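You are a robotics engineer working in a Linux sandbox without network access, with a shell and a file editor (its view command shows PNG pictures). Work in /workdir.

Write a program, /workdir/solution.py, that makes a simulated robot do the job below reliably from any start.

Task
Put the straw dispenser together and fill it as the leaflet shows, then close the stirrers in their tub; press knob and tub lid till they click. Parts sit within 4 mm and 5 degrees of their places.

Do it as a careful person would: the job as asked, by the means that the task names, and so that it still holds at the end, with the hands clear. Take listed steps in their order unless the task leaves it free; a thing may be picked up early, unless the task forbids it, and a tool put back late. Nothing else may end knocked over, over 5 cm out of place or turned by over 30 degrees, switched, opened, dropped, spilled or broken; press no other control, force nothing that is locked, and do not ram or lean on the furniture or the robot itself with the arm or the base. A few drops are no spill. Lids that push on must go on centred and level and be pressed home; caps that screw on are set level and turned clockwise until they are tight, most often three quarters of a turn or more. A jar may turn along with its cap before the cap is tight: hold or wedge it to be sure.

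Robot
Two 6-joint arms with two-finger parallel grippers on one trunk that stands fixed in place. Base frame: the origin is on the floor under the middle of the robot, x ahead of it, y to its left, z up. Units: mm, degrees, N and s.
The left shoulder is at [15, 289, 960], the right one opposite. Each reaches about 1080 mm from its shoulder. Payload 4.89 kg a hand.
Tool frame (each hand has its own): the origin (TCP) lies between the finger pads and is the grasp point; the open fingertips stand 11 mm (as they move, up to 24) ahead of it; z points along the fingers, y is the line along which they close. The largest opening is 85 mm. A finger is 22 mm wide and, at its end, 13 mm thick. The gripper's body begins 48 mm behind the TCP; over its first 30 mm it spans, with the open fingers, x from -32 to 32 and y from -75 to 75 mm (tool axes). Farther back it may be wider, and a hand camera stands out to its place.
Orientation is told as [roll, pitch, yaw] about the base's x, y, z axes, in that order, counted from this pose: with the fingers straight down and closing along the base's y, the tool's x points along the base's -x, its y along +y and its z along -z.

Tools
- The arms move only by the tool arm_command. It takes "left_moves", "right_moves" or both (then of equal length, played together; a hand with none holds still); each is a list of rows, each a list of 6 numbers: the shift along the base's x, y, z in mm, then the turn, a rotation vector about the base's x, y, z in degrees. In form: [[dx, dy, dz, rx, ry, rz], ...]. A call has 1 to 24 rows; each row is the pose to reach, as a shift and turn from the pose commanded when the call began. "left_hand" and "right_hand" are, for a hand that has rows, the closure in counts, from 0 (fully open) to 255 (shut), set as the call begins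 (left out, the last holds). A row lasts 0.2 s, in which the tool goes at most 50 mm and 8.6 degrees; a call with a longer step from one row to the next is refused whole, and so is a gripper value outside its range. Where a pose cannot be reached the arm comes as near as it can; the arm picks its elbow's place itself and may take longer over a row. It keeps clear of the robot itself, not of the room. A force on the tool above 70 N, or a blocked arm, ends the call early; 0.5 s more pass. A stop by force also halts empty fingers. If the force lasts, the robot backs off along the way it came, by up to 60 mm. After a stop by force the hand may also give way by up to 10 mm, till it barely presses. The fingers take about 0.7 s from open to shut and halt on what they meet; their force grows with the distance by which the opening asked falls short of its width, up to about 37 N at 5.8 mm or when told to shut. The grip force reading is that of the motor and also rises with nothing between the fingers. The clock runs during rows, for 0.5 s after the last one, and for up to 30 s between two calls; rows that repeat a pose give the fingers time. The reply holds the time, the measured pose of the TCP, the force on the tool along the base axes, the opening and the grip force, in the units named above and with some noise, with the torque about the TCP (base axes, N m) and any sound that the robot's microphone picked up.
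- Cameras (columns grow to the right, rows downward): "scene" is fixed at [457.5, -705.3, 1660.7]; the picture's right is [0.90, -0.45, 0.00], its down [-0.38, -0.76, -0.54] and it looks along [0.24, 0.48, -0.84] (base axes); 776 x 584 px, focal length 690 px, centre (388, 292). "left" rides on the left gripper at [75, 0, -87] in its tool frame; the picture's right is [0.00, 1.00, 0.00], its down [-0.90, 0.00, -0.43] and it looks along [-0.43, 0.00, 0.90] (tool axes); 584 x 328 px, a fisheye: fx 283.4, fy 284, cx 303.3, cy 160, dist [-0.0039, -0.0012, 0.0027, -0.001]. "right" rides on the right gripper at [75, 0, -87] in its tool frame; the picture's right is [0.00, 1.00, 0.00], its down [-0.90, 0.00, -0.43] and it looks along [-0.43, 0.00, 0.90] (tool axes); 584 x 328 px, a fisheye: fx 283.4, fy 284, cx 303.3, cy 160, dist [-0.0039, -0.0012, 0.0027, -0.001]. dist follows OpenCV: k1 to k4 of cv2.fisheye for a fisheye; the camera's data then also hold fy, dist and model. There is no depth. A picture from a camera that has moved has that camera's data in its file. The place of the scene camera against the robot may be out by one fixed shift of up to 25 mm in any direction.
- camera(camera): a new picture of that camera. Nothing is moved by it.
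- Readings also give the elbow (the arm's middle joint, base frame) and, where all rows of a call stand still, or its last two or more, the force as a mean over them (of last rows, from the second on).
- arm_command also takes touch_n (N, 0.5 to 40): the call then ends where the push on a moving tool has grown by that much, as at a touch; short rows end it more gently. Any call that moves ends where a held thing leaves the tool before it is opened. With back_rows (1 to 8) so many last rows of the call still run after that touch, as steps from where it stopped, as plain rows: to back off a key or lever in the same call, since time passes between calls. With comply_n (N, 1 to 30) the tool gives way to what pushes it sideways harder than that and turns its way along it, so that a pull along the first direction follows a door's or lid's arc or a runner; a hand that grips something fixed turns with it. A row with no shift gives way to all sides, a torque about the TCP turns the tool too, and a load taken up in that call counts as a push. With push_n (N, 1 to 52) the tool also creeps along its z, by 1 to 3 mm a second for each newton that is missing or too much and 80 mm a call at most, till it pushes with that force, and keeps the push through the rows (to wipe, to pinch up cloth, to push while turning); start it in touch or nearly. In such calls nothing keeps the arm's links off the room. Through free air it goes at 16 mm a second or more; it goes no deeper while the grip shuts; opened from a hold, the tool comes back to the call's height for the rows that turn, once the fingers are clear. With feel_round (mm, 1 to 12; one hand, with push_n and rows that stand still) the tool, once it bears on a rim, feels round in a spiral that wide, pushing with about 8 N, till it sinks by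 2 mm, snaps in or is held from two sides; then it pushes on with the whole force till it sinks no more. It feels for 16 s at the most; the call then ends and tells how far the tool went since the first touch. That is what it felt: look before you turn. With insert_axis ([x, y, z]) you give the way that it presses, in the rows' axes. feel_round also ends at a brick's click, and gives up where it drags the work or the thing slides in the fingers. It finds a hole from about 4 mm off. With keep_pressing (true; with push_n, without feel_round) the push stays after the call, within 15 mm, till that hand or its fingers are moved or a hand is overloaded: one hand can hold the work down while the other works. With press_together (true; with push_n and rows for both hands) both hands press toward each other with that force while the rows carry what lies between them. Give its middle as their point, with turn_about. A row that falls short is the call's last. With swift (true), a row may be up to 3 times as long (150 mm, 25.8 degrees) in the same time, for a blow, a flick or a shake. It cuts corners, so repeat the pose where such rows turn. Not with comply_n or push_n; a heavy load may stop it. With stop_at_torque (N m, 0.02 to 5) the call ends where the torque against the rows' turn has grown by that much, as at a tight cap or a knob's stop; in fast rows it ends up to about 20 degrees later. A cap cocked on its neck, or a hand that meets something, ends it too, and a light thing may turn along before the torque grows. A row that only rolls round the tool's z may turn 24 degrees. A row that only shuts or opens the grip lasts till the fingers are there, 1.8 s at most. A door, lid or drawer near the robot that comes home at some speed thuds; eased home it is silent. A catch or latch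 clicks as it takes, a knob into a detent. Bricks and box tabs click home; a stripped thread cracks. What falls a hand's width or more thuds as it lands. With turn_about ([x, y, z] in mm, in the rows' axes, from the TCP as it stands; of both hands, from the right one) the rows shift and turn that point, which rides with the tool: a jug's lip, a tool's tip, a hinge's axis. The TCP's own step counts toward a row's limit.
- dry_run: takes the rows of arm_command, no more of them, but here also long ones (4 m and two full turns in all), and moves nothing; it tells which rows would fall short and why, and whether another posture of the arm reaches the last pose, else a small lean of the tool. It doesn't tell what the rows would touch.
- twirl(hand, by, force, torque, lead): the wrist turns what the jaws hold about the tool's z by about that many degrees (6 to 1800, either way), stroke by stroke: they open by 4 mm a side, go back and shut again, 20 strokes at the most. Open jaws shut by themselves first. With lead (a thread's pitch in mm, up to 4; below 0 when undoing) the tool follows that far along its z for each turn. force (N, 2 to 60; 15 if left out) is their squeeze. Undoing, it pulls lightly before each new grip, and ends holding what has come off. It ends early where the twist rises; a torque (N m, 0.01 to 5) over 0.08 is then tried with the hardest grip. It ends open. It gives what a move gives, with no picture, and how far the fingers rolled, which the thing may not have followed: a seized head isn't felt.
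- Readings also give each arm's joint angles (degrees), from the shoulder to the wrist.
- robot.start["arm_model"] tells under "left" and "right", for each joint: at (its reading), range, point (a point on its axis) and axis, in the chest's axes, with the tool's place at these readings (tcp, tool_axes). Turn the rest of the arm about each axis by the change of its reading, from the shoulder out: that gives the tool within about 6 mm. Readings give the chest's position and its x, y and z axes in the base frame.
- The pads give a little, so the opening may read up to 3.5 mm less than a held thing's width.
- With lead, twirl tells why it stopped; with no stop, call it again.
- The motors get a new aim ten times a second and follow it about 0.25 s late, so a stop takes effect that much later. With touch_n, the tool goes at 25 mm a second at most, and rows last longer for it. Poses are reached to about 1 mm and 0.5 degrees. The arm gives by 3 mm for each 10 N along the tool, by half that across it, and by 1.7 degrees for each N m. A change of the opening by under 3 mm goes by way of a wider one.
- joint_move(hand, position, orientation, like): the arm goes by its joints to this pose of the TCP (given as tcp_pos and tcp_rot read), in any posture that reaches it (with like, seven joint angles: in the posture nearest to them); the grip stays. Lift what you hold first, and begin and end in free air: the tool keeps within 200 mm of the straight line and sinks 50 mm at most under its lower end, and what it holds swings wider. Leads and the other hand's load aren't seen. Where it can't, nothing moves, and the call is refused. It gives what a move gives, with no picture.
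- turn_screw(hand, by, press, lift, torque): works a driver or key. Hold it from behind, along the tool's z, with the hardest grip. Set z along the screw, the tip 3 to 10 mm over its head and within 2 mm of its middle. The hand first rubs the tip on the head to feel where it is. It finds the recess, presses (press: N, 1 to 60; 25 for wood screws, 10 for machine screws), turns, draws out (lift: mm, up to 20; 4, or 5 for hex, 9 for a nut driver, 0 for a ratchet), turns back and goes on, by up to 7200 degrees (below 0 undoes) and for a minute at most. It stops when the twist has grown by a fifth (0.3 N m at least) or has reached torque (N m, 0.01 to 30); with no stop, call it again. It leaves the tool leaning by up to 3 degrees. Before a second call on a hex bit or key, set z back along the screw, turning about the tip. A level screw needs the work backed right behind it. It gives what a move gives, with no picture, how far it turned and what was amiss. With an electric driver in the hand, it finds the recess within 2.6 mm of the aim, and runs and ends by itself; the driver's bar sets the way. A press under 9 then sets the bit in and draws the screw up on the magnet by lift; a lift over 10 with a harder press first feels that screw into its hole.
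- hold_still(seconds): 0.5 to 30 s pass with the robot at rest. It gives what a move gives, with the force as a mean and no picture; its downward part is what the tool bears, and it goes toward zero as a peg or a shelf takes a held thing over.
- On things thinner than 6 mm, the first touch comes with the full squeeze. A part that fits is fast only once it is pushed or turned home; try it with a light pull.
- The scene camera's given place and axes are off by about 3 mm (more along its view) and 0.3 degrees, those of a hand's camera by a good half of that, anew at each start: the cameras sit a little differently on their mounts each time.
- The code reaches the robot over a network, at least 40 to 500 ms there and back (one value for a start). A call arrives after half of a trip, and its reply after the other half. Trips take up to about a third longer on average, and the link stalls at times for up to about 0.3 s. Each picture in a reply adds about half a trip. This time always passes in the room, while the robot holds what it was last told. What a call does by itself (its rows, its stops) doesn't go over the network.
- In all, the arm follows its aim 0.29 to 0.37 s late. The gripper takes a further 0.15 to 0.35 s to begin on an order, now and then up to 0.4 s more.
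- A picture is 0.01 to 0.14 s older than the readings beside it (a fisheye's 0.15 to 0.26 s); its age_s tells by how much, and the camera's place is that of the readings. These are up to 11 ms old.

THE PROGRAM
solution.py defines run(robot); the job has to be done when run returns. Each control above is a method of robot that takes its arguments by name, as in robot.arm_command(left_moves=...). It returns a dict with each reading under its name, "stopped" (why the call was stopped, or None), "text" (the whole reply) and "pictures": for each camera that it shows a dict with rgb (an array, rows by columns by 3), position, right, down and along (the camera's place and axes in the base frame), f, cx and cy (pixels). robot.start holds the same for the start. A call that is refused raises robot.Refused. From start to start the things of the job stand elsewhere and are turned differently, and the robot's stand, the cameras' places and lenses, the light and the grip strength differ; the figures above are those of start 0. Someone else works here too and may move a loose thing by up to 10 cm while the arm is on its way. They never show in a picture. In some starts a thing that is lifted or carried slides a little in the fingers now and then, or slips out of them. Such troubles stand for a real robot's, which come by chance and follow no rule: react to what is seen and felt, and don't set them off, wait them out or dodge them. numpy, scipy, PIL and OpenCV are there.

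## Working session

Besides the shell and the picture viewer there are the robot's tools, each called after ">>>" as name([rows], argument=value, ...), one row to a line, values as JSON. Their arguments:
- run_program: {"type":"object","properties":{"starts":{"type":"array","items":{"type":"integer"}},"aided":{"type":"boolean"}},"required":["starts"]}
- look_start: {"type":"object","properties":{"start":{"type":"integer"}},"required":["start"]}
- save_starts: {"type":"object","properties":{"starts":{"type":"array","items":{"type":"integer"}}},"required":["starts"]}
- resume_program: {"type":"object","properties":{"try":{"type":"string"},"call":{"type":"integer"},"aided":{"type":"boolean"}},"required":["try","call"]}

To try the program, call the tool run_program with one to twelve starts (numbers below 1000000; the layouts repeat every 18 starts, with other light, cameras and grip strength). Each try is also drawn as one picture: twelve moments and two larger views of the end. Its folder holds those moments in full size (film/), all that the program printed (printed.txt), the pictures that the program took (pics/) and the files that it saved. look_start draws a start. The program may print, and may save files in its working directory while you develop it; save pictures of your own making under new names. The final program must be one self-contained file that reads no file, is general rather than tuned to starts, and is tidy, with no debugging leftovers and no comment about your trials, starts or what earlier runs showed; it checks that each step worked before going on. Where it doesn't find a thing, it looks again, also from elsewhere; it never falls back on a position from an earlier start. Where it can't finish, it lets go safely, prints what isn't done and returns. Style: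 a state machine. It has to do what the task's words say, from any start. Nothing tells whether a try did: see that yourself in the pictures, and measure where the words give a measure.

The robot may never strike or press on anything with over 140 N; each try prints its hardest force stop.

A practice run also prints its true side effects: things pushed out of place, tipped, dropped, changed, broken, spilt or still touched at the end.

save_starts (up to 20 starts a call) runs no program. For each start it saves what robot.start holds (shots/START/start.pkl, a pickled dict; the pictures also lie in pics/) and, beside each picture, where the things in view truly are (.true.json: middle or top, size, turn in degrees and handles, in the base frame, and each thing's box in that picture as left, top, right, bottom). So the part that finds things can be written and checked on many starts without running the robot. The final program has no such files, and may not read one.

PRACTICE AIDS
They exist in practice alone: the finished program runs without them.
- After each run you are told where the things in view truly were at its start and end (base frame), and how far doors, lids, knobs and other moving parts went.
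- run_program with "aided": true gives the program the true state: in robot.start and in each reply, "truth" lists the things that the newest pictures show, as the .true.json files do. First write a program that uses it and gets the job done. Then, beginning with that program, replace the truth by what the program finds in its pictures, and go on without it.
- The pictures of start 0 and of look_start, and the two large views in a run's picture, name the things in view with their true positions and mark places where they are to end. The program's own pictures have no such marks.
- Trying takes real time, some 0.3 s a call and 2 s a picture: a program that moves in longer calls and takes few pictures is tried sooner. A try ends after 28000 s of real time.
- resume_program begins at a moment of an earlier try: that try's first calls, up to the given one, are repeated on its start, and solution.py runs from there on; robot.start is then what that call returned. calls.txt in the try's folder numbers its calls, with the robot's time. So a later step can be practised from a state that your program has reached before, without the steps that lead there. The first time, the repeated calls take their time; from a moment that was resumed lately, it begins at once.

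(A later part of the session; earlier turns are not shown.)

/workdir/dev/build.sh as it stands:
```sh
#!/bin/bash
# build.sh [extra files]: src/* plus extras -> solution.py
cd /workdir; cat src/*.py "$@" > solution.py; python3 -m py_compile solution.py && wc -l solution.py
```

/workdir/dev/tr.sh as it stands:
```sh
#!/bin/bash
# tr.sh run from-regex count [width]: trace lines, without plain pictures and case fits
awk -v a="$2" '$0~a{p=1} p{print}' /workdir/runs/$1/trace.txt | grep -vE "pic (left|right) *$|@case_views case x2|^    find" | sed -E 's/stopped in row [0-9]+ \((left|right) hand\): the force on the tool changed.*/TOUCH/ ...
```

```bash
cd /workdir; dev/tr.sh 028_start59 '^== arrange' 60 140 | grep -v "case" | cut -c1-125 | head -44
```

```text
== arrange knob n126 t291
 plan right 183 [-17.6 0.0 14.6|0.0 -45.0 0.0] 0 HOME
== locate knob n126 t291
 128 pic right T-lying [-0.5 0.2 -0.9] yaw 179 tilt 180
 locate knob x2 d[-1.0 -0.1 -0.7|0 -0.3 0.3] share 0.73
 plan right 179 [-17.6 0.0 14.6|0.0 -45.0 0.0] 0 HOME
== pick knob n130 t326
 131 t339 r23 [189.4 184.2 70.6|0.8 45.0 -5.5] F[ 0.3 -0.9 -0.2] M[-3 2 1] o44.0 g0.1
 132 pic right T-lying [ 0.4 0.2 -0.1] yaw 132 tilt 180
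 pick knob x1 d[-0.1 -0.4 -0.5|0.0 0.0 0.0] share 0.75
 pick knob x3 d[-1.1 -0.3 0.1|0.0 0.7 0.2] share 0.71
 133 t341 r3 [190.3 183.2 70.4|0.7 45.7 -5.6] F[ 0.5 -0.7 0.7] M[ 1 5 -1] o44.0 g0.1
 134 t344 r12T [157.5 187.6 38.4|0.7 45.7 -5.6] F[ 1.2 -0.4 -0.5] M[0 0 3] o44.0 g0.1
 135 t346 r3 [157.5 187.6 38.7|0.6 45.7 -5.6] F[-0.2 0.6 1.3] M[-2 2 -2] o29.6 g35.4
 136 t348 r7 [144.3 188.5 56.3|145.2 89.1 139.1] F[ 0. -0.9 0.1] M[ 0 -1 -1] o29.6 g36.1
== put_back knob n136 t348
 137 t354 r24 [174.7 253.6 57.7|0 0.1 69.9] F[-0.1 1.3 -0.5] M[-1 1 1] o29.6 g35.6
 138 t355 r1 [174.7 253.6 57.8|-0.1 0.1 69.8] F[-0.3 -0.5 0.6] M[5 0 0] o29.6 g35.8
 139 t357 r10T [173.9 252.9 27.8|-0.1 0.1 69.9] F[ 0.6 0.1 -0.5] M[-4 -2 0] o29.6 g35.9 TOUCH
 140 t359 r3 [173.5 253.8 27.6|-0.1 0.1 69.9] F[ 0.3 0.2 -0.3] M[-1 2 -1] o44.6 g0.1
 141 t361 r7 [158.5 207.6 73.8|-0.2 -44.9 70.0] F[-0.2 -0.6 -0.9] M[-1 0 5] o44.6 g0.0
== choose knob n141 t361
 plan right 50 [7.1 0 19.4|0.0 -12.0 180.0] 0 
== locate knob n141 t361
 143 pic right T-lying [0.3 2.6 0.7] yaw 270 tilt 90
 locate knob x2 d[-0.7 3.1 0.9|0.0 -0.1 -0.1] share 0.92
 plan right 62 [7.1 0 19.4|0.0 -12.0 180.0] 0 
== pick knob n145 t368
 146 t375 r24 [188.6 258.2 102.5|8.0 -0.9 168.1] F[ 0.4 0.2 -0.4] M[-3 0 -1] o43.9 g0.0
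 147 t378 r13 [177.0 268.9 87.4|-0.1 -11.7 -109.9] F[ 0.1 0.5 -0. ] M[0 2 0] o43.9 g0.0
 148 pic right T-lying [ 0.9 -0.5 -0.2] yaw 270 tilt 90
 pick knob x1 d[0.2 0.4 0|0 0.0 -0.1] share 0.82
 pick knob x3 d[-0.1 0.2 -0.1|0 0.4 -0.2] share 0.86
 149 t380 r3 [177.0 269.1 87.5|-0.3 -12.1 -110.4] F[-0.1 -0.5 0.3] M[ 2 -2 1] o43.9 g0.0
 150 t383 r12T [173.8 259.9 43.5|-0.3 -12.1 -110.4] F[-0. 0.3 0.1] M[4 2 0] o43.9 g0.1
 151 t385 r3 [173.8 260.0 43.6|-0.3 -12.1 -110.4] F[-0.4 0.4 0.2] M[1 0 3] o29.4 g35.8
 152 t387 r7 [171.9 253.3 58.9|-0.1 0.3 69.5] F[-1. -0.1 0.1] M[-1 1 3] o29.4 g35.1
== carry knob n152 t387
 153 t392 r21 [155.8 -1.2 46.5|-0.2 0.0 0.0] F[-0.4 -0.2 -0.5] M[0 2 1] o29.4 g35.6
== align knob n153 t392
 154 pic right T-inhand [0.8 0.3 0.5] yaw 271 tilt 90
 155 t397 l19 [83.8 -117.3 132.6|-0.3 -45.8 58.9] F[ 0.1 0.5 -0.1] M[ 0 -2 1] o85.0 g0.0
 156 pic left T-inhand [0.8 0.2 0.4] yaw 271 tilt 90
 track knob x2 d[0.6 0.5 0.3|0.0 0.1 -0.2] share 0.85
```

```bash
cd /workdir; dev/build.sh dev/trace.py
```

```text
1736 solution.py
```

>>> run_program(starts=[61,62,64,65,66,67,69,70,77,76,74,73], aided=true)

```text
start 61: the program ran to its end; ended at 1081 s after 465 calls; force stops 4, the hardest at 80 N; side effects: station tub on the floor; filter base was pushed out of place; picture: runs/029_start61/film.png
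truly, at the start (base frame, mm): dispenser case middle [723.0, -173.0, 802.0], turned -28.0 degrees; jumbo straw middle [740.0, -489.0, 767.0], turned -177.0 degrees; jumbo straw middle [709.0, -490.0, 767.0], turned -177.0 degrees; jumbo straw middle [678.0, -492.0, 767.0], turned -177.0 degrees; jumbo straw middle [647.0, -493.0, 767.0], turned -177.0 degrees; straw trough middle [922.0, -541.0, 755.0], turned 45.0 degrees; grooved roller middle [782.0, -487.0, 766.0], turned 3.0 degrees; dispenser window middle [740.0, 155.0, 790.0], turned -90.0 degrees; dispenser cover middle [830.0, 155.0, 771.0], turned -90.0 degrees; slim stirrer tub middle [574.0, 284.0, 807.0], turned 101.0 degrees; stirrer bundle middle [630.0, 155.0, 805.0], turned -90.0 degrees; roller knob middle [600.0, -495.0, 765.0], turned 3.0 degrees; slim tub lid middle [559.0, 133.0, 753.0], turned -27.0 degrees; tub parts board middle [725.0, 155.0, 755.0], turned -90.0 degrees; scrap tray middle [785.0, 410.0, 755.0], turned -90.0 degrees; straw parts board middle [731.0, -489.0, 753.0], turned -87.0 degrees
truly, at the end (base frame, mm): dispenser case middle [723.0, -173.0, 802.0], turned -28.0 degrees; jumbo straw middle [757.0, -202.0, 802.0], turned -118.0 degrees; jumbo straw middle [772.0, -174.0, 805.0], turned -118.0 degrees; jumbo straw middle [768.0, -181.0, 800.0], turned 62.0 degrees; jumbo straw middle [761.0, -190.0, 795.0], turned -118.0 degrees; straw trough middle [748.0, -220.0, 756.0], turned -28.0 degrees; grooved roller middle [766.0, -195.0, 784.0], turned -118.0 degrees; dispenser window middle [754.0, -208.0, 822.0], turned -28.0 degrees; dispenser cover middle [768.0, -179.0, 877.0], turned -28.0 degrees; slim stirrer tub middle [286.0, 120.0, 25.0], turned 97.0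 degrees; stirrer bundle middle [283.0, 120.0, 17.0], turned -84.0 degrees; roller knob middle [878.0, -254.0, 785.0], turned 62.0 degrees; slim tub lid middle [228.0, 114.0, 29.0], turned -77.0 degrees; filter hood middle [773.0, 580.0, 845.0], turned -86.0 degrees; fresh cartridge middle [775.0, 557.0, 827.0], turned -86.0 degrees; fresh cartridge middle [770.0, 622.0, 829.0], turned -86.0 degrees
lid, insert: it did not click
lid, insert: it did not click
lid, insert: it did not click
lid, insert: it did not click
lid, insert: it did not click
lid, put_back: the left arm was stopped: stopped in row 13 (left hand): the force on the tool passed its limit at 74 N (the readings are from after the stop); the commanded pose is now the measured one
lid, insert: it did not click
lid, align: it is not to be seen in the fingers
lid, align: it is not to be seen in the fingers
lid, align: it is not to be seen in the fingers
lid, locate: the lid is not where it was
lid, locate: the lid is not where it was
lid, locate: the lid is not where it was
lid, locate: the left arm was stopped: stopped in row 15 (left hand): the force on the tool passed its limit at 74 N (the readings are from after the stop); the commanded pose is now the measured one
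lid, locate: the left arm was stopped: stopped in row 3 (left hand): the force on the tool passed its limit at 80 N (the readings are from after the stop); the commanded pose is now the measured one
lid, locate: the lid is not where it was
Not done: lid

start 62: the program ran to its end; ended at 999 s after 437 calls; force stops 0; side effects: none; picture: runs/029_start62/film.png
truly, at the start (base frame, mm): dispenser case middle [667.0, 9.0, 802.0], turned -15.0 degrees; jumbo straw middle [691.0, -323.0, 767.0], turned 179.0 degrees; jumbo straw middle [660.0, -322.0, 767.0], turned 179.0 degrees; jumbo straw middle [629.0, -322.0, 767.0], turned 179.0 degrees; jumbo straw middle [598.0, -321.0, 767.0], turned 179.0 degrees; straw trough middle [873.0, -379.0, 754.0], turned 108.0 degrees; grooved roller middle [734.0, -324.0, 766.0], turned -1.0 degrees; dispenser window middle [682.0, 310.0, 790.0], turned -87.0 degrees; dispenser cover middle [836.0, 337.0, 770.0], turned 27.0 degrees; slim stirrer tub middle [591.0, 404.0, 807.0], turned -35.0 degrees; stirrer bundle middle [572.0, 305.0, 805.0], turned -87.0 degrees; roller knob middle [552.0, -320.0, 765.0], turned -1.0 degrees; slim tub lid middle [523.0, 216.0, 754.0], turned -52.0 degrees; tub parts board middle [667.0, 309.0, 755.0], turned -87.0 degrees; straw parts board middle [683.0, -323.0, 753.0], turned -91.0 degrees
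truly, at the end (base frame, mm): dispenser case middle [676.0, -7.0, 802.0], turned -51.0 degrees; jumbo straw middle [695.0, -47.0, 801.0], turned 38.0 degrees; jumbo straw middle [721.0, -28.0, 805.0], turned -141.0 degrees; jumbo straw middle [714.0, -33.0, 800.0], turned 39.0 degrees; straw trough middle [680.0, -60.0, 756.0], turned 129.0 degrees; grooved roller middle [707.0, -44.0, 784.0], turned 39.0 degrees; dispenser window middle [690.0, -51.0, 822.0], turned -51.0 degrees; dispenser cover middle [715.0, -31.0, 877.0], turned -51.0 degrees; slim stirrer tub middle [605.0, 105.0, 807.0], turned -55.0 degrees; roller knob middle [786.0, -143.0, 785.0], turned 39.0 degrees; slim tub lid middle [605.0, 105.0, 865.0], turned -72.0 degrees; tub parts board middle [667.0, 309.0, 755.0], turned -87.0 degrees; straw parts board middle [685.0, -323.0, 753.0], turned -91.0 degrees; scrap tray middle [735.0, 560.0, 755.0], turned -90.0 degrees
trough, pick: it is not where it was
trough, carry: the right arm was stopped: stopped in row 11 (right hand): the held thing left the tool; the commanded pose is now the measured one
window, thread: it caught on the way in
The dispenser is put together and filled, and the stirrer tub is closed.

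start 64: the program ran to its end; ended at 729 s after 315 calls; force stops 0; side effects: none; picture: runs/029_start64/film.png
truly, at the start (base frame, mm): dispenser case middle [738.0, -18.0, 802.0], turned -90.0 degrees; jumbo straw middle [791.0, -339.0, 767.0], turned -179.0 degrees; jumbo straw middle [760.0, -339.0, 767.0], turned -179.0 degrees; jumbo straw middle [729.0, -340.0, 767.0], turned -179.0 degrees; jumbo straw middle [698.0, -340.0, 767.0], turned -179.0 degrees; straw trough middle [988.0, -366.0, 754.0], turned 137.0 degrees; grooved roller middle [833.0, -338.0, 766.0], turned 1.0 degrees; dispenser window middle [792.0, 308.0, 790.0], turned -90.0 degrees; dispenser cover middle [947.0, 334.0, 769.0], turned 82.0 degrees; slim stirrer tub middle [726.0, 417.0, 807.0], turned -59.0 degrees; stirrer bundle middle [682.0, 308.0, 805.0], turned -90.0 degrees; roller knob middle [651.0, -341.0, 765.0], turned 1.0 degrees; slim tub lid middle [602.0, 383.0, 751.0], turned -93.0 degrees; straw parts board middle [782.0, -339.0, 753.0], turned -89.0 degrees; tub parts board middle [777.0, 308.0, 755.0], turned -90.0 degrees
truly, at the end (base frame, mm): dispenser case middle [738.0, -18.0, 802.0], turned -90.0 degrees; jumbo straw middle [728.0, -61.0, 801.0], turned 0.0 degrees; jumbo straw middle [752.0, -60.0, 800.0], turned 0.0 degrees; jumbo straw middle [742.0, -60.0, 795.0], turned 180.0 degrees; straw trough middle [708.0, -60.0, 756.0], turned 90.0 degrees; grooved roller middle [739.0, -66.0, 784.0], turned 180.0 degrees; dispenser window middle [722.0, -61.0, 822.0], turned -90.0 degrees; dispenser cover middle [753.0, -61.0, 877.0], turned 90.0 degrees; slim stirrer tub middle [752.0, 113.0, 807.0], turned -90.0 degrees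; stirrer bundle middle [753.0, 112.0, 809.0], turned -125.0 degrees; roller knob middle [739.0, -193.0, 785.0], turned 0.0 degrees; slim tub lid middle [752.0, 113.0, 865.0], turned -160.0 degrees
The dispenser is put together and filled, and the stirrer tub is closed.

start 65: the program ran to its end; ended at 711 s after 324 calls; force stops 0; side effects: none; picture: runs/029_start65/film.png
truly, at the start (base frame, mm): dispenser case middle [617.0, -96.0, 802.0], turned 34.0 degrees; jumbo straw middle [617.0, -402.0, 767.0], turned -178.0 degrees; jumbo straw middle [586.0, -403.0, 767.0], turned -178.0 degrees; jumbo straw middle [555.0, -404.0, 767.0], turned -178.0 degrees; jumbo straw middle [524.0, -405.0, 767.0], turned -178.0 degrees; straw trough middle [817.0, -437.0, 754.0], turned 30.0 degrees; grooved roller middle [660.0, -401.0, 766.0], turned 2.0 degrees; dispenser window middle [621.0, 254.0, 790.0], turned -87.0 degrees; dispenser cover middle [711.0, 259.0, 771.0], turned -87.0 degrees; slim stirrer tub middle [482.0, 361.0, 807.0], turned -122.0 degrees; stirrer bundle middle [511.0, 249.0, 805.0], turned -87.0 degrees; roller knob middle [478.0, -407.0, 765.0], turned 2.0 degrees; slim tub lid middle [516.0, 161.0, 754.0], turned -87.0 degrees; straw parts board middle [609.0, -402.0, 753.0], turned -88.0 degrees; tub parts board middle [606.0, 254.0, 755.0], turned -87.0 degrees; scrap tray middle [685.0, 510.0, 755.0], turned -90.0 degrees
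truly, at the end (base frame, mm): dispenser case middle [617.0, -97.0, 802.0], turned 34.0 degrees; jumbo straw middle [658.0, -80.0, 802.0], turned -56.0 degrees; jumbo straw middle [653.0, -74.0, 795.0], turned -55.0 degrees; jumbo straw middle [639.0, -55.0, 805.0], turned -55.0 degrees; jumbo straw middle [643.0, -62.0, 800.0], turned 124.0 degrees; straw trough middle [670.0, -97.0, 756.0], turned 34.0 degrees; grooved roller middle [656.0, -68.0, 784.0], turned 125.0 degrees; dispenser window middle [663.0, -85.0, 822.0], turned -146.0 degrees; dispenser cover middle [645.0, -60.0, 877.0], turned -146.0 degrees; slim stirrer tub middle [502.0, -160.0, 807.0], turned -177.0 degrees; stirrer bundle middle [503.0, -162.0, 809.0], turned -111.0 degrees; slim tub lid middle [502.0, -160.0, 865.0], turned -113.0 degrees; straw parts board middle [609.0, -402.0, 753.0], turned -88.0 degrees; scrap tray middle [685.0, 510.0, 755.0], turned -90.0 degrees; tub parts board middle [606.0, 254.0, 755.0], turned -87.0 degrees; water filter middle [685.0, 734.0, 828.0], turned -90.0 degrees
The dispenser is put together and filled, and the stirrer tub is closed.

start 66: the program ran to its end; ended at 908 s after 385 calls; force stops 0; side effects: none; picture: runs/029_start66/film.png
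truly, at the start (base frame, mm): dispenser case middle [762.0, -21.0, 802.0], turned -98.0 degrees; jumbo straw middle [723.0, -355.0, 767.0], turned 179.0 degrees; jumbo straw middle [692.0, -355.0, 767.0], turned 179.0 degrees; jumbo straw middle [661.0, -355.0, 767.0], turned 179.0 degrees; jumbo straw middle [630.0, -354.0, 767.0], turned 179.0 degrees; straw trough middle [912.0, -310.0, 754.0], turned 175.0 degrees; grooved roller middle [766.0, -356.0, 766.0], turned -1.0 degrees; dispenser window middle [740.0, 305.0, 790.0], turned -90.0 degrees; dispenser cover middle [830.0, 305.0, 771.0], turned -90.0 degrees; slim stirrer tub middle [692.0, 408.0, 807.0], turned 77.0 degrees; stirrer bundle middle [630.0, 305.0, 805.0], turned -90.0 degrees; roller knob middle [584.0, -354.0, 765.0], turned 0.0 degrees; slim tub lid middle [604.0, 238.0, 754.0], turned -13.0 degrees; tub parts board middle [725.0, 305.0, 755.0], turned -90.0 degrees; straw parts board middle [715.0, -355.0, 753.0], turned -91.0 degrees
truly, at the end (base frame, mm): dispenser case middle [762.0, -21.0, 802.0], turned -98.0 degrees; jumbo straw middle [746.0, -63.0, 801.0], turned -8.0 degrees; jumbo straw middle [770.0, -65.0, 800.0], turned -8.0 degrees; jumbo straw middle [760.0, -64.0, 795.0], turned -8.0 degrees; straw trough middle [727.0, -59.0, 756.0], turned 82.0 degrees; grooved roller middle [757.0, -69.0, 784.0], turned 172.0 degrees; dispenser window middle [740.0, -63.0, 822.0], turned -98.0 degrees; dispenser cover middle [773.0, -66.0, 877.0], turned -97.0 degrees; slim stirrer tub middle [793.0, 106.0, 807.0], turned 41.0 degrees; stirrer bundle middle [793.0, 105.0, 809.0], turned -92.0 degrees; roller knob middle [740.0, -194.0, 785.0], turned -8.0 degrees; slim tub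 lid middle [793.0, 106.0, 865.0], turned -20.0 degrees; straw parts board middle [715.0, -355.0, 753.0], turned -91.0 degrees; tub parts board middle [725.0, 305.0, 755.0], turned -90.0 degrees; scrap tray middle [785.0, 560.0, 755.0], turned -90.0 degrees
trough, locate: the trough has moved
window, carry: the left arm was stopped: stopped in row 1 (left hand): the held thing left the tool; the commanded pose is now the measured one
The dispenser is put together and filled, and the stirrer tub is closed.

start 67: the program ran to its end; ended at 686 s after 325 calls; force stops 0; side effects: none; picture: runs/029_start67/film.png
truly, at the start (base frame, mm): dispenser case middle [594.0, -75.0, 802.0], turned -54.0 degrees; jumbo straw middle [634.0, -395.0, 767.0], turned -180.0 degrees; jumbo straw middle [603.0, -395.0, 767.0], turned -180.0 degrees; jumbo straw middle [572.0, -395.0, 767.0], turned -180.0 degrees; jumbo straw middle [541.0, -395.0, 767.0], turned -180.0 degrees; straw trough middle [747.0, -395.0, 756.0], turned -90.0 degrees; grooved roller middle [676.0, -395.0, 766.0], turned 0.0 degrees; dispenser window middle [640.0, 255.0, 790.0], turned -90.0 degrees; dispenser cover middle [734.0, 239.0, 771.0], turned 81.0 degrees; slim stirrer tub middle [551.0, 358.0, 807.0], turned 158.0 degrees; stirrer bundle middle [530.0, 255.0, 805.0], turned -90.0 degrees; roller knob middle [494.0, -395.0, 765.0], turned 0.0 degrees; slim tub lid middle [530.0, 167.0, 754.0], turned -90.0 degrees; straw parts board middle [625.0, -395.0, 753.0], turned -90.0 degrees; tub parts board middle [625.0, 255.0, 755.0], turned -90.0 degrees; dispenser leaflet middle [919.0, -24.0, 873.0], turned -91.0 degrees
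truly, at the end (base frame, mm): dispenser case middle [594.0, -75.0, 802.0], turned -54.0 degrees; jumbo straw middle [611.0, -115.0, 802.0], turned -144.0 degrees; jumbo straw middle [621.0, -107.0, 795.0], turned -144.0 degrees; jumbo straw middle [637.0, -97.0, 805.0], turned -144.0 degrees; jumbo straw middle [630.0, -102.0, 800.0], turned 36.0 degrees; straw trough middle [597.0, -130.0, 756.0], turned -54.0 degrees; grooved roller middle [623.0, -114.0, 784.0], turned -144.0 degrees; dispenser window middle [606.0, -119.0, 822.0], turned -54.0 degrees; dispenser cover middle [632.0, -100.0, 877.0], turned 126.0 degrees; slim stirrer tub middle [527.0, 39.0, 807.0], turned 133.0 degrees; stirrer bundle middle [528.0, 40.0, 809.0], turned -120.0 degrees; roller knob middle [698.0, -215.0, 785.0], turned 37.0 degrees; slim tub lid middle [527.0, 39.0, 865.0], turned -115.0 degrees; straw parts board middle [625.0, -395.0, 753.0], turned -90.0 degrees; scrap tray middle [685.0, 510.0, 755.0], turned -90.0 degrees; fresh cartridge middle [690.0, 718.0, 825.0], turned -90.0 degrees
The dispenser is put together and filled, and the stirrer tub is closed.

start 69: the program ran to its end; ended at 896 s after 364 calls; force stops 0; side effects: none; picture: runs/029_start69/film.png
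truly, at the start (base frame, mm): dispenser case middle [691.0, -69.0, 802.0], turned -84.0 degrees; jumbo straw middle [634.0, -395.0, 767.0], turned -180.0 degrees; jumbo straw middle [603.0, -395.0, 767.0], turned -180.0 degrees; jumbo straw middle [572.0, -395.0, 767.0], turned -180.0 degrees; jumbo straw middle [541.0, -395.0, 767.0], turned -180.0 degrees; straw trough middle [845.0, -395.0, 754.0], turned 18.0 degrees; grooved roller middle [676.0, -395.0, 766.0], turned 0.0 degrees; dispenser window middle [640.0, 255.0, 790.0], turned -90.0 degrees; dispenser cover middle [730.0, 255.0, 771.0], turned -90.0 degrees; slim stirrer tub middle [508.0, 357.0, 807.0], turned -32.0 degrees; stirrer bundle middle [530.0, 255.0, 805.0], turned -90.0 degrees; roller knob middle [494.0, -395.0, 765.0], turned 0.0 degrees; slim tub lid middle [450.0, 163.0, 751.0], turned -89.0 degrees; straw parts board middle [625.0, -395.0, 753.0], turned -90.0 degrees; tub parts board middle [625.0, 255.0, 755.0], turned -90.0 degrees
truly, at the end (base frame, mm): dispenser case middle [691.0, -69.0, 802.0], turned -84.0 degrees; jumbo straw middle [686.0, -113.0, 802.0], turned -174.0 degrees; jumbo straw middle [699.0, -109.0, 795.0], turned 6.0 degrees; jumbo straw middle [717.0, -109.0, 805.0], turned -174.0 degrees; jumbo straw middle [709.0, -109.0, 800.0], turned 6.0 degrees; straw trough middle [666.0, -115.0, 756.0], turned -84.0 degrees; grooved roller middle [697.0, -117.0, 784.0], turned -174.0 degrees; dispenser window middle [680.0, -113.0, 822.0], turned -84.0 degrees; dispenser cover middle [712.0, -110.0, 877.0], turned -84.0 degrees; slim stirrer tub middle [690.0, 63.0, 807.0], turned -55.0 degrees; stirrer bundle middle [690.0, 60.0, 809.0], turned -118.0 degrees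; roller knob middle [711.0, -243.0, 785.0], turned 6.0 degrees; slim tub lid middle [690.0, 63.0, 865.0], turned -112.0 degrees; straw parts board middle [625.0, -395.0, 753.0], turned -90.0 degrees; scrap tray middle [685.0, 510.0, 755.0], turned -90.0 degrees; fresh cartridge middle [690.0, 718.0, 825.0], turned -90.0 degrees
trough, pick: the fingers closed to 0.0 mm
The dispenser is put together and filled, and the stirrer tub is closed.

start 70: the program ran to its end; ended at 758 s after 343 calls; force stops 0; side effects: none; picture: runs/029_start70/film.png
truly, at the start (base frame, mm): dispenser case middle [768.0, -48.0, 802.0], turned -178.0 degrees; jumbo straw middle [784.0, -345.0, 767.0], turned -180.0 degrees; jumbo straw middle [753.0, -345.0, 767.0], turned -180.0 degrees; jumbo straw middle [722.0, -345.0, 767.0], turned -180.0 degrees; jumbo straw middle [691.0, -345.0, 767.0], turned -180.0 degrees; straw trough middle [967.0, -301.0, 755.0], turned -15.0 degrees; grooved roller middle [826.0, -345.0, 766.0], turned 0.0 degrees; dispenser window middle [774.0, 287.0, 790.0], turned -90.0 degrees; dispenser cover middle [935.0, 335.0, 770.0], turned 48.0 degrees; slim stirrer tub middle [658.0, 414.0, 807.0], turned -80.0 degrees; stirrer bundle middle [664.0, 286.0, 805.0], turned -90.0 degrees; roller knob middle [644.0, -345.0, 765.0], turned 0.0 degrees; slim tub lid middle [707.0, 198.0, 754.0], turned 130.0 degrees; straw parts board middle [775.0, -345.0, 753.0], turned -90.0 degrees; tub parts board middle [759.0, 287.0, 755.0], turned -90.0 degrees
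truly, at the end (base frame, mm): dispenser case middle [646.0, -27.0, 802.0], turned -90.0 degrees; jumbo straw middle [649.0, -70.0, 795.0], turned -180.0 degrees; straw trough middle [616.0, -72.0, 756.0], turned -90.0 degrees; grooved roller middle [647.0, -76.0, 784.0], turned -180.0 degrees; dispenser cover middle [662.0, -69.0, 877.0], turned 90.0 degrees; slim stirrer tub middle [659.0, 103.0, 807.0], turned -111.0 degrees; stirrer bundle middle [659.0, 104.0, 809.0], turned -123.0 degrees; roller knob middle [647.0, -202.0, 785.0], turned 0.0 degrees; slim tub lid middle [659.0, 103.0, 865.0], turned 130.0 degrees
The dispenser is put together and filled, and the stirrer tub is closed.

start 77: the program ran to its end; ended at 1054 s after 423 calls; force stops 0; side effects: none; picture: runs/029_start77/film.png
truly, at the start (base frame, mm): dispenser case middle [715.0, -124.0, 802.0], turned -164.0 degrees; jumbo straw middle [717.0, -437.0, 767.0], turned 177.0 degrees; jumbo straw middle [686.0, -435.0, 767.0], turned 177.0 degrees; jumbo straw middle [655.0, -434.0, 767.0], turned 177.0 degrees; jumbo straw middle [624.0, -432.0, 767.0], turned 177.0 degrees; straw trough middle [927.0, -408.0, 754.0], turned 170.0 degrees; grooved roller middle [759.0, -440.0, 766.0], turned -3.0 degrees; dispenser window middle [741.0, 200.0, 790.0], turned -89.0 degrees; dispenser cover middle [905.0, 235.0, 768.0], turned -90.0 degrees; slim stirrer tub middle [605.0, 322.0, 807.0], turned -53.0 degrees; stirrer bundle middle [631.0, 198.0, 805.0], turned -89.0 degrees; roller knob middle [577.0, -429.0, 765.0], turned -3.0 degrees; slim tub lid middle [557.0, 56.0, 750.0], turned -57.0 degrees; tub parts board middle [726.0, 200.0, 755.0], turned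 -89.0 degrees; straw parts board middle [708.0, -437.0, 753.0], turned -93.0 degrees
truly, at the end (base frame, mm): dispenser case middle [716.0, -124.0, 802.0], turned -164.0 degrees; jumbo straw middle [672.0, -126.0, 801.0], turned 106.0 degrees; jumbo straw middle [680.0, -157.0, 805.0], turned 106.0 degrees; jumbo straw middle [677.0, -149.0, 800.0], turned -74.0 degrees; jumbo straw middle [676.0, -139.0, 795.0], turned -74.0 degrees; straw trough middle [666.0, -107.0, 756.0], turned -164.0 degrees; grooved roller middle [669.0, -138.0, 784.0], turned 106.0 degrees; dispenser window middle [670.0, -120.0, 822.0], turned -164.0 degrees; dispenser cover middle [680.0, -151.0, 877.0], turned -164.0 degrees; slim stirrer tub middle [846.0, -101.0, 807.0], turned -95.0 degrees; stirrer bundle middle [845.0, -99.0, 809.0], turned -98.0 degrees; roller knob middle [547.0, -174.0, 785.0], turned -74.0 degrees; slim tub lid middle [846.0, -101.0, 865.0], turned -70.0 degrees; straw parts board middle [708.0, -437.0, 753.0], turned -93.0 degrees; fresh cartridge middle [790.0, 668.0, 825.0], turned -90.0 degrees; scrap tray middle [785.0, 460.0, 755.0], turned -90.0 degrees
trough, pick: the fingers met something on the way down
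trough, carry: the right arm was stopped: stopped in row 9 (right hand): the held thing left the tool; the commanded pose is now the measured one
roller, locate: the roller has moved
The dispenser is put together and filled, and the stirrer tub is closed.

start 76: the program ran to its end; ended at 733 s after 337 calls; force stops 0; side effects: none; picture: runs/029_start76/film.png
truly, at the start (base frame, mm): dispenser case middle [620.0, -68.0, 802.0], turned -173.0 degrees; jumbo straw middle [639.0, -456.0, 767.0], turned 179.0 degrees; jumbo straw middle [608.0, -455.0, 767.0], turned 179.0 degrees; jumbo straw middle [577.0, -455.0, 767.0], turned 179.0 degrees; jumbo straw middle [546.0, -454.0, 767.0], turned 179.0 degrees; straw trough middle [825.0, -518.0, 754.0], turned -160.0 degrees; grooved roller middle [681.0, -457.0, 766.0], turned -1.0 degrees; dispenser window middle [640.0, 205.0, 790.0], turned -90.0 degrees; dispenser cover middle [787.0, 230.0, 771.0], turned 128.0 degrees; slim stirrer tub middle [470.0, 311.0, 807.0], turned -160.0 degrees; stirrer bundle middle [530.0, 205.0, 805.0], turned -90.0 degrees; roller knob middle [499.0, -453.0, 765.0], turned -1.0 degrees; slim tub lid middle [462.0, 137.0, 753.0], turned 111.0 degrees; straw parts board middle [630.0, -456.0, 753.0], turned -91.0 degrees; tub parts board middle [625.0, 205.0, 755.0], turned -90.0 degrees
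truly, at the end (base frame, mm): dispenser case middle [620.0, -68.0, 802.0], turned -173.0 degrees; straw trough middle [577.0, -43.0, 756.0], turned 7.0 degrees; dispenser cover middle [578.0, -89.0, 877.0], turned -173.0 degrees; slim stirrer tub middle [752.0, -64.0, 807.0], turned -179.0 degrees; stirrer bundle middle [754.0, -69.0, 809.0], turned -114.0 degrees; roller knob middle [447.0, -91.0, 785.0], turned -83.0 degrees; slim tub lid middle [752.0, -64.0, 865.0], turned 124.0 degrees; straw parts board middle [630.0, -456.0, 753.0], turned -91.0 degrees; fresh cartridge middle [690.0, 668.0, 825.0], turned -90.0 degrees; scrap tray middle [685.0, 460.0, 755.0], turned -90.0 degrees; filter hood middle [690.0, 705.0, 839.0], turned -90.0 degrees; fresh cartridge middle [690.0, 742.0, 825.0], turned -90.0 degrees; water filter middle [685.0, 684.0, 828.0], turned -90.0 degrees; tub parts board middle [625.0, 205.0, 755.0], turned -90.0 degrees
The dispenser is put together and filled, and the stirrer tub is closed.

start 74: the program ran to its end; ended at 921 s after 402 calls; force stops 0; side effects: none; picture: runs/029_start74/film.png
truly, at the start (base frame, mm): dispenser case middle [808.0, -69.0, 802.0], turned 150.0 degrees; jumbo straw middle [841.0, -391.0, 767.0], turned 180.0 degrees; jumbo straw middle [810.0, -391.0, 767.0], turned 180.0 degrees; jumbo straw middle [779.0, -390.0, 767.0], turned 180.0 degrees; jumbo straw middle [748.0, -390.0, 767.0], turned 180.0 degrees; straw trough middle [1033.0, -376.0, 754.0], turned -171.0 degrees; grooved roller middle [884.0, -391.0, 766.0], turned 0.0 degrees; dispenser window middle [844.0, 262.0, 790.0], turned -87.0 degrees; dispenser cover middle [934.0, 266.0, 771.0], turned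 -87.0 degrees; slim stirrer tub middle [787.0, 241.0, 807.0], turned 0.0 degrees; stirrer bundle middle [734.0, 257.0, 805.0], turned -87.0 degrees; roller knob middle [702.0, -390.0, 765.0], turned 0.0 degrees; slim tub lid middle [661.0, 219.0, 752.0], turned -164.0 degrees; tub parts board middle [829.0, 261.0, 755.0], turned -87.0 degrees
truly, at the end (base frame, mm): dispenser case middle [744.0, -65.0, 802.0], turned -100.0 degrees; jumbo straw middle [750.0, -109.0, 800.0], turned 170.0 degrees; straw trough middle [707.0, -100.0, 756.0], turned 80.0 degrees; grooved roller middle [736.0, -113.0, 784.0], turned -10.0 degrees; dispenser window middle [720.0, -105.0, 822.0], turned -100.0 degrees; dispenser cover middle [752.0, -110.0, 877.0], turned -100.0 degrees; slim stirrer tub middle [779.0, 62.0, 807.0], turned -10.0 degrees; stirrer bundle middle [778.0, 60.0, 809.0], turned -94.0 degrees; roller knob middle [713.0, -237.0, 785.0], turned -10.0 degrees; slim tub lid middle [779.0, 62.0, 865.0], turned 156.0 degrees
trough, pick: it is not where it was
window, thread: it caught on the way in
The dispenser is put together and filled, and the stirrer tub is closed.

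start 73: the program ran to its end; ended at 879 s after 370 calls; force stops 0; side effects: none; picture: runs/029_start73/film.png
truly, at the start (base frame, mm): dispenser case middle [808.0, -19.0, 802.0], turned 40.0 degrees; jumbo straw middle [823.0, -350.0, 767.0], turned 178.0 degrees; jumbo straw middle [792.0, -349.0, 767.0], turned 178.0 degrees; jumbo straw middle [761.0, -348.0, 767.0], turned 178.0 degrees; jumbo straw middle [730.0, -347.0, 767.0], turned 178.0 degrees; straw trough middle [987.0, -363.0, 755.0], turned 75.0 degrees; grooved roller middle [865.0, -351.0, 766.0], turned -2.0 degrees; dispenser window middle [839.0, 319.0, 790.0], turned -83.0 degrees; dispenser cover middle [928.0, 330.0, 771.0], turned -83.0 degrees; slim stirrer tub middle [740.0, 412.0, 807.0], turned 20.0 degrees; stirrer bundle middle [729.0, 307.0, 805.0], turned -83.0 degrees; roller knob middle [683.0, -346.0, 765.0], turned -2.0 degrees; slim tub lid middle [702.0, 190.0, 754.0], turned -178.0 degrees; straw parts board middle [814.0, -350.0, 753.0], turned -92.0 degrees; tub parts board middle [824.0, 318.0, 755.0], turned -83.0 degrees
truly, at the end (base frame, mm): dispenser case middle [761.0, -15.0, 802.0], turned -91.0 degrees; jumbo straw middle [750.0, -56.0, 802.0], turned -1.0 degrees; jumbo straw middle [763.0, -56.0, 795.0], turned -2.0 degrees; jumbo straw middle [782.0, -57.0, 805.0], turned 179.0 degrees; jumbo straw middle [773.0, -56.0, 800.0], turned -1.0 degrees; straw trough middle [730.0, -58.0, 756.0], turned 89.0 degrees; grooved roller middle [760.0, -64.0, 784.0], turned 178.0 degrees; dispenser window middle [743.0, -59.0, 822.0], turned -91.0 degrees; dispenser cover middle [776.0, -59.0, 877.0], turned -91.0 degrees; slim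 stirrer tub middle [777.0, 115.0, 807.0], turned -10.0 degrees; stirrer bundle middle [776.0, 118.0, 809.0], turned -93.0 degrees; roller knob middle [757.0, -190.0, 785.0], turned -2.0 degrees; slim tub lid middle [777.0, 115.0, 865.0], turned -172.0 degrees
lid, insert: it did not click
lid, insert: it did not click
The dispenser is put together and filled, and the stirrer tub is closed.
```

```bash
cd /workdir; dev/tr.sh 029_start61 '^== check tub' 200 140 | grep -E "T-|TROUBLE|slid|TOUCH|check|plan|heard|MOVED|put_back|limit" | head -52 | cut -c1-135
```

```text
== check tub n274 t668
 275 pic left T-case [-175.4 11.2 67. ] yaw 106 tilt 0
check tub [-2.5 0.2 -0.1|0.7 0 0] 0.74
 plan left 47 [0 0.0 124.1|0.0 0 0.0] 16 
 279 pic left T-lying [ 1.1 -0.8 57.2] yaw -90 tilt 0
 plan left 47 [0 0.0 124.1|0.0 0 0.0] 16 
 283 pic left T-lying [-0.3 -1. 57.5] yaw -90 tilt 0
 289 pic left T-inhand [ 0.1 -0.4 58.4] yaw -90 tilt 1
 291 pic right T-inhand [ 0.2 -0.5 58.4] yaw -90 tilt 1
 slid [0.4 0.2 0.0|0.2 0.2 0.0] obs [-214.1 -120.8 277.8|-0.1 -46.1 73.0]
== check bundle n296 t720
 297 pic left T-case [-172.8 12. 69. ] yaw -90 tilt 0
check bundle [1.0 0.1 -2.3|-0.1 -0.3 0.0] 0.96
 plan left 20 [0 0.0 21.7|0 0.0 -30.0] 0 
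 301 pic left T-lying [ 1.2 -1.1 7.1] yaw -27 tilt 13
 plan left 22 [0 0 21.7|0.0 0 30.0] 0 
 305 pic left T-lying [-0. -0.9 7.5] yaw -27 tilt 13
 311 pic left T-inhand [-1.6 -1.6 2.5] yaw -27 tilt 1
 313 pic right T-inhand [-1.6 -1.5 3.4] yaw -27 tilt 1
 slid [2.3 0.1 3.5|-0.2 -1.9 0.0] obs [-276.0 -81.9 228.8|0 -45.9 42.8]
!! TROUBLE it did not click
 316 t762 l6 [-172.7 13.2 138.7|0.2 0 0.1] F[ 0.2 -0.6 -1. ] M[ 1 -5 1] o58.3 g32.9 heard: snap
 317 pic left MOVED slim stirrer tub [ 1. 0. 21.] MOVED stirrer bundle [ 1. 1. 21.] T-inhand [ 0.1 -0.8 6.3] yaw -26 tilt 3
 318 pic right T-inhand [ 0.1 -0.8 6.3] yaw -26 tilt 3
 slid [0 0.2 0.8|-0.2 1.8 0] obs [-276.0 -81.8 228.8|0 -45.9 42.8]
!! TROUBLE it did not click
 323 pic left T-inhand [1.1 0.1 8.1] yaw -26 tilt 2
 slid [-1.3 -0.3 0|-0.1 -0.1 0] obs [-275.9 -81.9 228.8|0 -45.9 42.8]
!! TROUBLE it did not click
 328 pic left T-inhand [-0.6 -0.2 7.3] yaw -26 tilt 2
 slid [0 0.1 0.1|0 0.3 0] obs [-275.8 -82.0 228.8|0 -45.9 42.8]
!! TROUBLE it did not click
 333 pic left T-inhand [-0.8 -0.7 7.5] yaw -26 tilt 2
 slid [-0.3 0.2 -0.1|0.2 0 0.0] obs [-276.0 -82.1 228.8|0 -45.9 42.8]
!! TROUBLE it did not click
== put_back lid n337 t798
!! TROUBLE the left arm was stopped: stopped in row 13 (left hand): the force on the tool passed its limit at 74 N (the readings are fr
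 341 pic left MOVED slim stirrer tub [-1. 11. 11.] MOVED stirrer bundle [-1. 6. 10.] T-inhand [-0.7 -0.5 12.1] yaw -27 tilt 9
 343 pic right T-inhand [-0.1 -0.6 11.7] yaw -27 tilt 9
 slid [2.8 0.6 -0.4|-0.2 -8.0 0.0] obs [-275.0 -80.4 235.0|-0.3 -45.9 42.7]
!! TROUBLE it did not click
 349 pic left MOVED slim stirrer tub [-3. -1. 22.] MOVED stirrer bundle [-2. -4. 21.] T-inhand [-1.5 -1.4 44.7] yaw -26 tilt 8
 350 pic right T-inhand [-1.5 -1.4 44.7] yaw -26 tilt 8
```

```bash
cd /workdir; for d in runs/026_* runs/029_*; do echo -n "${d#runs/} "; awk '/^== insert lid/{getline; print}' $d/trace.txt | head -3 | sed -E 's/stopped in row.*the force on the tool changed.*/TOUCH/; s/^ *[0-9]+ t[0-9]+ //; s/ M\[[^]]*\]//; s/ g[0-9.]+//; s/-0\.0/0/g' | cut -c1-100; done
```

```text
026_start53 l9T [-172.9 13.7 116.7|0.2 -0.4 -0.1] F[ 0.  -1.8 17.5] o58.2 heard: snap
026_start54 r9T [-174.3 12.6 117.8|-0.1 0.4 -0.1] F[ 1.6 -0.9 18.6] o59.0 heard: snap
026_start55 l9T [-172.2 13.0 117.1|0.2 0.1 -0.3] F[-1.4 -3.1 17.3] o58.8 heard: snap
026_start56 l9T [-173.0 14.2 117.8|0.6 -0.1 -0.1] F[-1.2 -1.  22.3] o58.5 heard: snap
026_start57 l9T [-173.1 13.5 117.0|0.0 0.3 0.1] F[-2.6 -2.2 18.8] o58.9 heard: snap
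026_start58 l9T [-173.8 13.0 115.1|0.3 0.3 0.1] F[ 0.8 -1.6 14. ] o58.5 heard: snap
026_start59 026_start60 l9T [-173.0 13.3 117.5|0.1 0.0 0] F[-1.4 -2.1 17.8] o58.7 heard: snap
026_start63 l9T [-173.0 13.8 114.3|0.5 -0.1 0.0] F[-1.3 -0.2 14. ] o59.0 heard: snap
026_start68 l9T [-171.9 13.8 116.6|0.2 0.1 0] F[-2.2 -3.8 19.8] o58.4 heard: snap
029_start61 l9T [-170.9 12.8 120.3|0 -0.4 0.1] F[-1.8  0.3 26.3] o58.3
l9T [-171.9 13.5 117.4|0.2 0.2 0.1] F[-6.4  0.5 20. ] o58.3
l9T [-171.8 14.1 117.3|0.2 -0.2 0.1] F[-3.5  0.1 19. ] o58.3
029_start62 l9T [-172.6 13.2 115.7|0.1 -0.3 -0.1] F[-2.9 -1.5 19.9] o57.8 heard: snap
029_start64 l9T [-172.5 14.2 115.9|0.1 -0.2 -0.1] F[-0.  -1.4 17.7] o58.0 heard: snap
029_start65 l9T [-173.5 11.6 116.4|-0.4 -0.3 -0.2] F[-0.3  3.1 20.4] o58.9 heard: snap
029_start66 l9T [-172.6 13.8 117.2|0.4 -0.2 0.2] F[-0.2 -1.  18.3] o58.8 heard: snap
029_start67 l9T [-172.7 12.9 114.2|0.4 -0.2 0.0] F[-1.4 -0.2 14.5] o59.0 heard: snap
029_start69 l9T [-173.0 13.1 116.0|0.3 -0.4 0] F[-1.7 -2.9 16.9] o58.3 heard: snap
029_start70 l9T [-172.8 14.4 117.3|0.6 -0.4 -0.1] F[-1.7 -3.1 21.6] o57.8 heard: snap
029_start73 l9T [-172.5 13.7 113.9|0.4 0 -0.1] F[-0.2 -1.2 14.7] o58.9
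l9T [-171.3 13.3 115.5|0.4 -0.4 -0.1] F[ 0.1 -0.2 15.8] o58.9
l9T [-173.6 13.5 112.2|0.3 -0.2 -0.2] F[ 0.6 -1.6  8.6] o57.9 heard: snap
029_start74 l9T [-173.6 14.3 115.8|0.3 -0.2 -0.3] F[-0.2 -1.3 16. ] o58.8 heard: snap
029_start76 l9T [-173.2 13.3 114.5|0.3 0.2 0.2] F[-0.4 -1.  13.3] o57.9 heard: snap
029_start77 r9T [-174.1 13.8 116.6|0.2 0.6 -0.1] F[ 0.5  1.4 16.7] o59.2 heard: snap
```

```bash
cd /workdir; for s in 62 66 69 77 74; do echo "-- $s"; grep -m1 "find trough" runs/029_start$s/trace.txt | cut -c1-110; dev/tr.sh 029_start$s '^== locate trough' 16 140 | awk '{print} /TROUBLE/{exit}' | grep -E "T-|TROUBLE|trough x|TOUCH" | cut -c1-100; done; grep "find lid" runs/029_start61/trace.txt | cut -c1-110 | tail -4
```

```text
-- 62
    find trough [872.5 -378.7 743.4|6.5 -1.8 108.4]0.99 [703.0 -536.5 730.4|12.1 -0.4 0.0]0.42
 61 pic right T-lying [-0.1 0.8 10.6] yaw -0 tilt 5
 locate trough x2 d[-0.8 0.1 1.8|-0.7 -0.2 0.0] share 0.98
 65 pic right T-lying [-44.7 -65.7 10.9] yaw 2 tilt 0
 pick trough x1 d[0.0 0.4 0|-0.1 0.0 0.5] share 0.01
!! TROUBLE it is not where it was
-- 66
    find trough [913.9 -312.1 743.5|2.3 -3.4 174.9]0.92 [694.0 -360.2 756.6|18.8 -0.4 89.4]0.75
 37 pic right T-lying [ 2.7 -1.5 10.4] yaw 0 tilt 3
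 locate trough x2 d[5.5 2.3 7.5|-3.9 1.7 -0.6] share 0.54
!! TROUBLE the trough has moved
-- 69
    find trough [847.0 -396.7 740.1|2.0 2.2 18.6]0.83 [664.1 -424.6 735.9|-0.9 0.0 90.0]0.77
 37 pic right T-lying [-1.9 2.7 13.8] yaw -1 tilt 3
 locate trough x2 d[-15.8 -4.3 9.8|-26.2 -0.4 -0.4] share 0.63
 41 pic right T-lying [13.9 4.6 6.6] yaw -0 tilt 3
 pick trough x1 d[-0.9 2.8 -0.6|-1.2 -0.8 0.7] share 0.75
 pick trough x3 d[1.8 0.2 0.1|0.4 1.0 0.9] share 0.49
!! TROUBLE the fingers closed to 0.0 mm
-- 77
    find trough [924.0 -408.4 745.7|-1.2 -3.0 169.6]0.92 [682.7 -445.3 749.2|-7.1 0.2 86.5]0.66
 37 pic right T-lying [-2.4 -1.1 8.4] yaw 0 tilt 3
 locate trough x2 d[-2.3 -2.9 -4.4|4.9 0.6 0.1] share 0.90
 41 pic right T-lying [-0.3 2.9 12.6] yaw 0 tilt 3
 pick trough x1 d[0.2 2.9 2.2|-0.6 -1.1 -0.1] share 0.90
 pick trough x3 d[-0.1 0 0.1|-0.8 -0.1 0.1] share 0.62
 43 t121 r12T [-154.9 289.5 33.7|-2.8 2.4 153.6] F[-0.5 0.3 0.7] M[ 0 -1 3] o24.0 g0.0 TOUCH
!! TROUBLE the fingers met something on the way down
-- 74
    find trough [1035.0 -375.2 746.5|-1.5 3.7 9.0]0.99
 58 pic right T-lying [-2.6 -0.6 7.4] yaw -180 tilt 3
 locate trough x2 d[-1.1 1.6 -3.5|-4.8 -1.3 -0.1] share 0.82
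 62 pic right T-lying [ 51.8 -13.6 10.8] yaw -181 tilt 2
 pick trough x1 d[0.0 0 0|0.0 0.0 -0.1] share 0.02
!! TROUBLE it is not where it was
    find lid [720.4 520.4 743.7|9.7 2.1 0.1]0.29
    find lid [534.2 273.5 739.9|3.1 19.4 0.4]0.44 [534.0 162.9 742.5|8.2 19.6 1.4]0.43
    find lid [779.3 538.1 755.0|7.4 -3.9 -0.3]0.58 [534.2 273.5 740.0|3.0 19.5 0.4]0.46
    find lid [693.1 504.5 745.6|-4.1 0.1 -0.0]0.32
```

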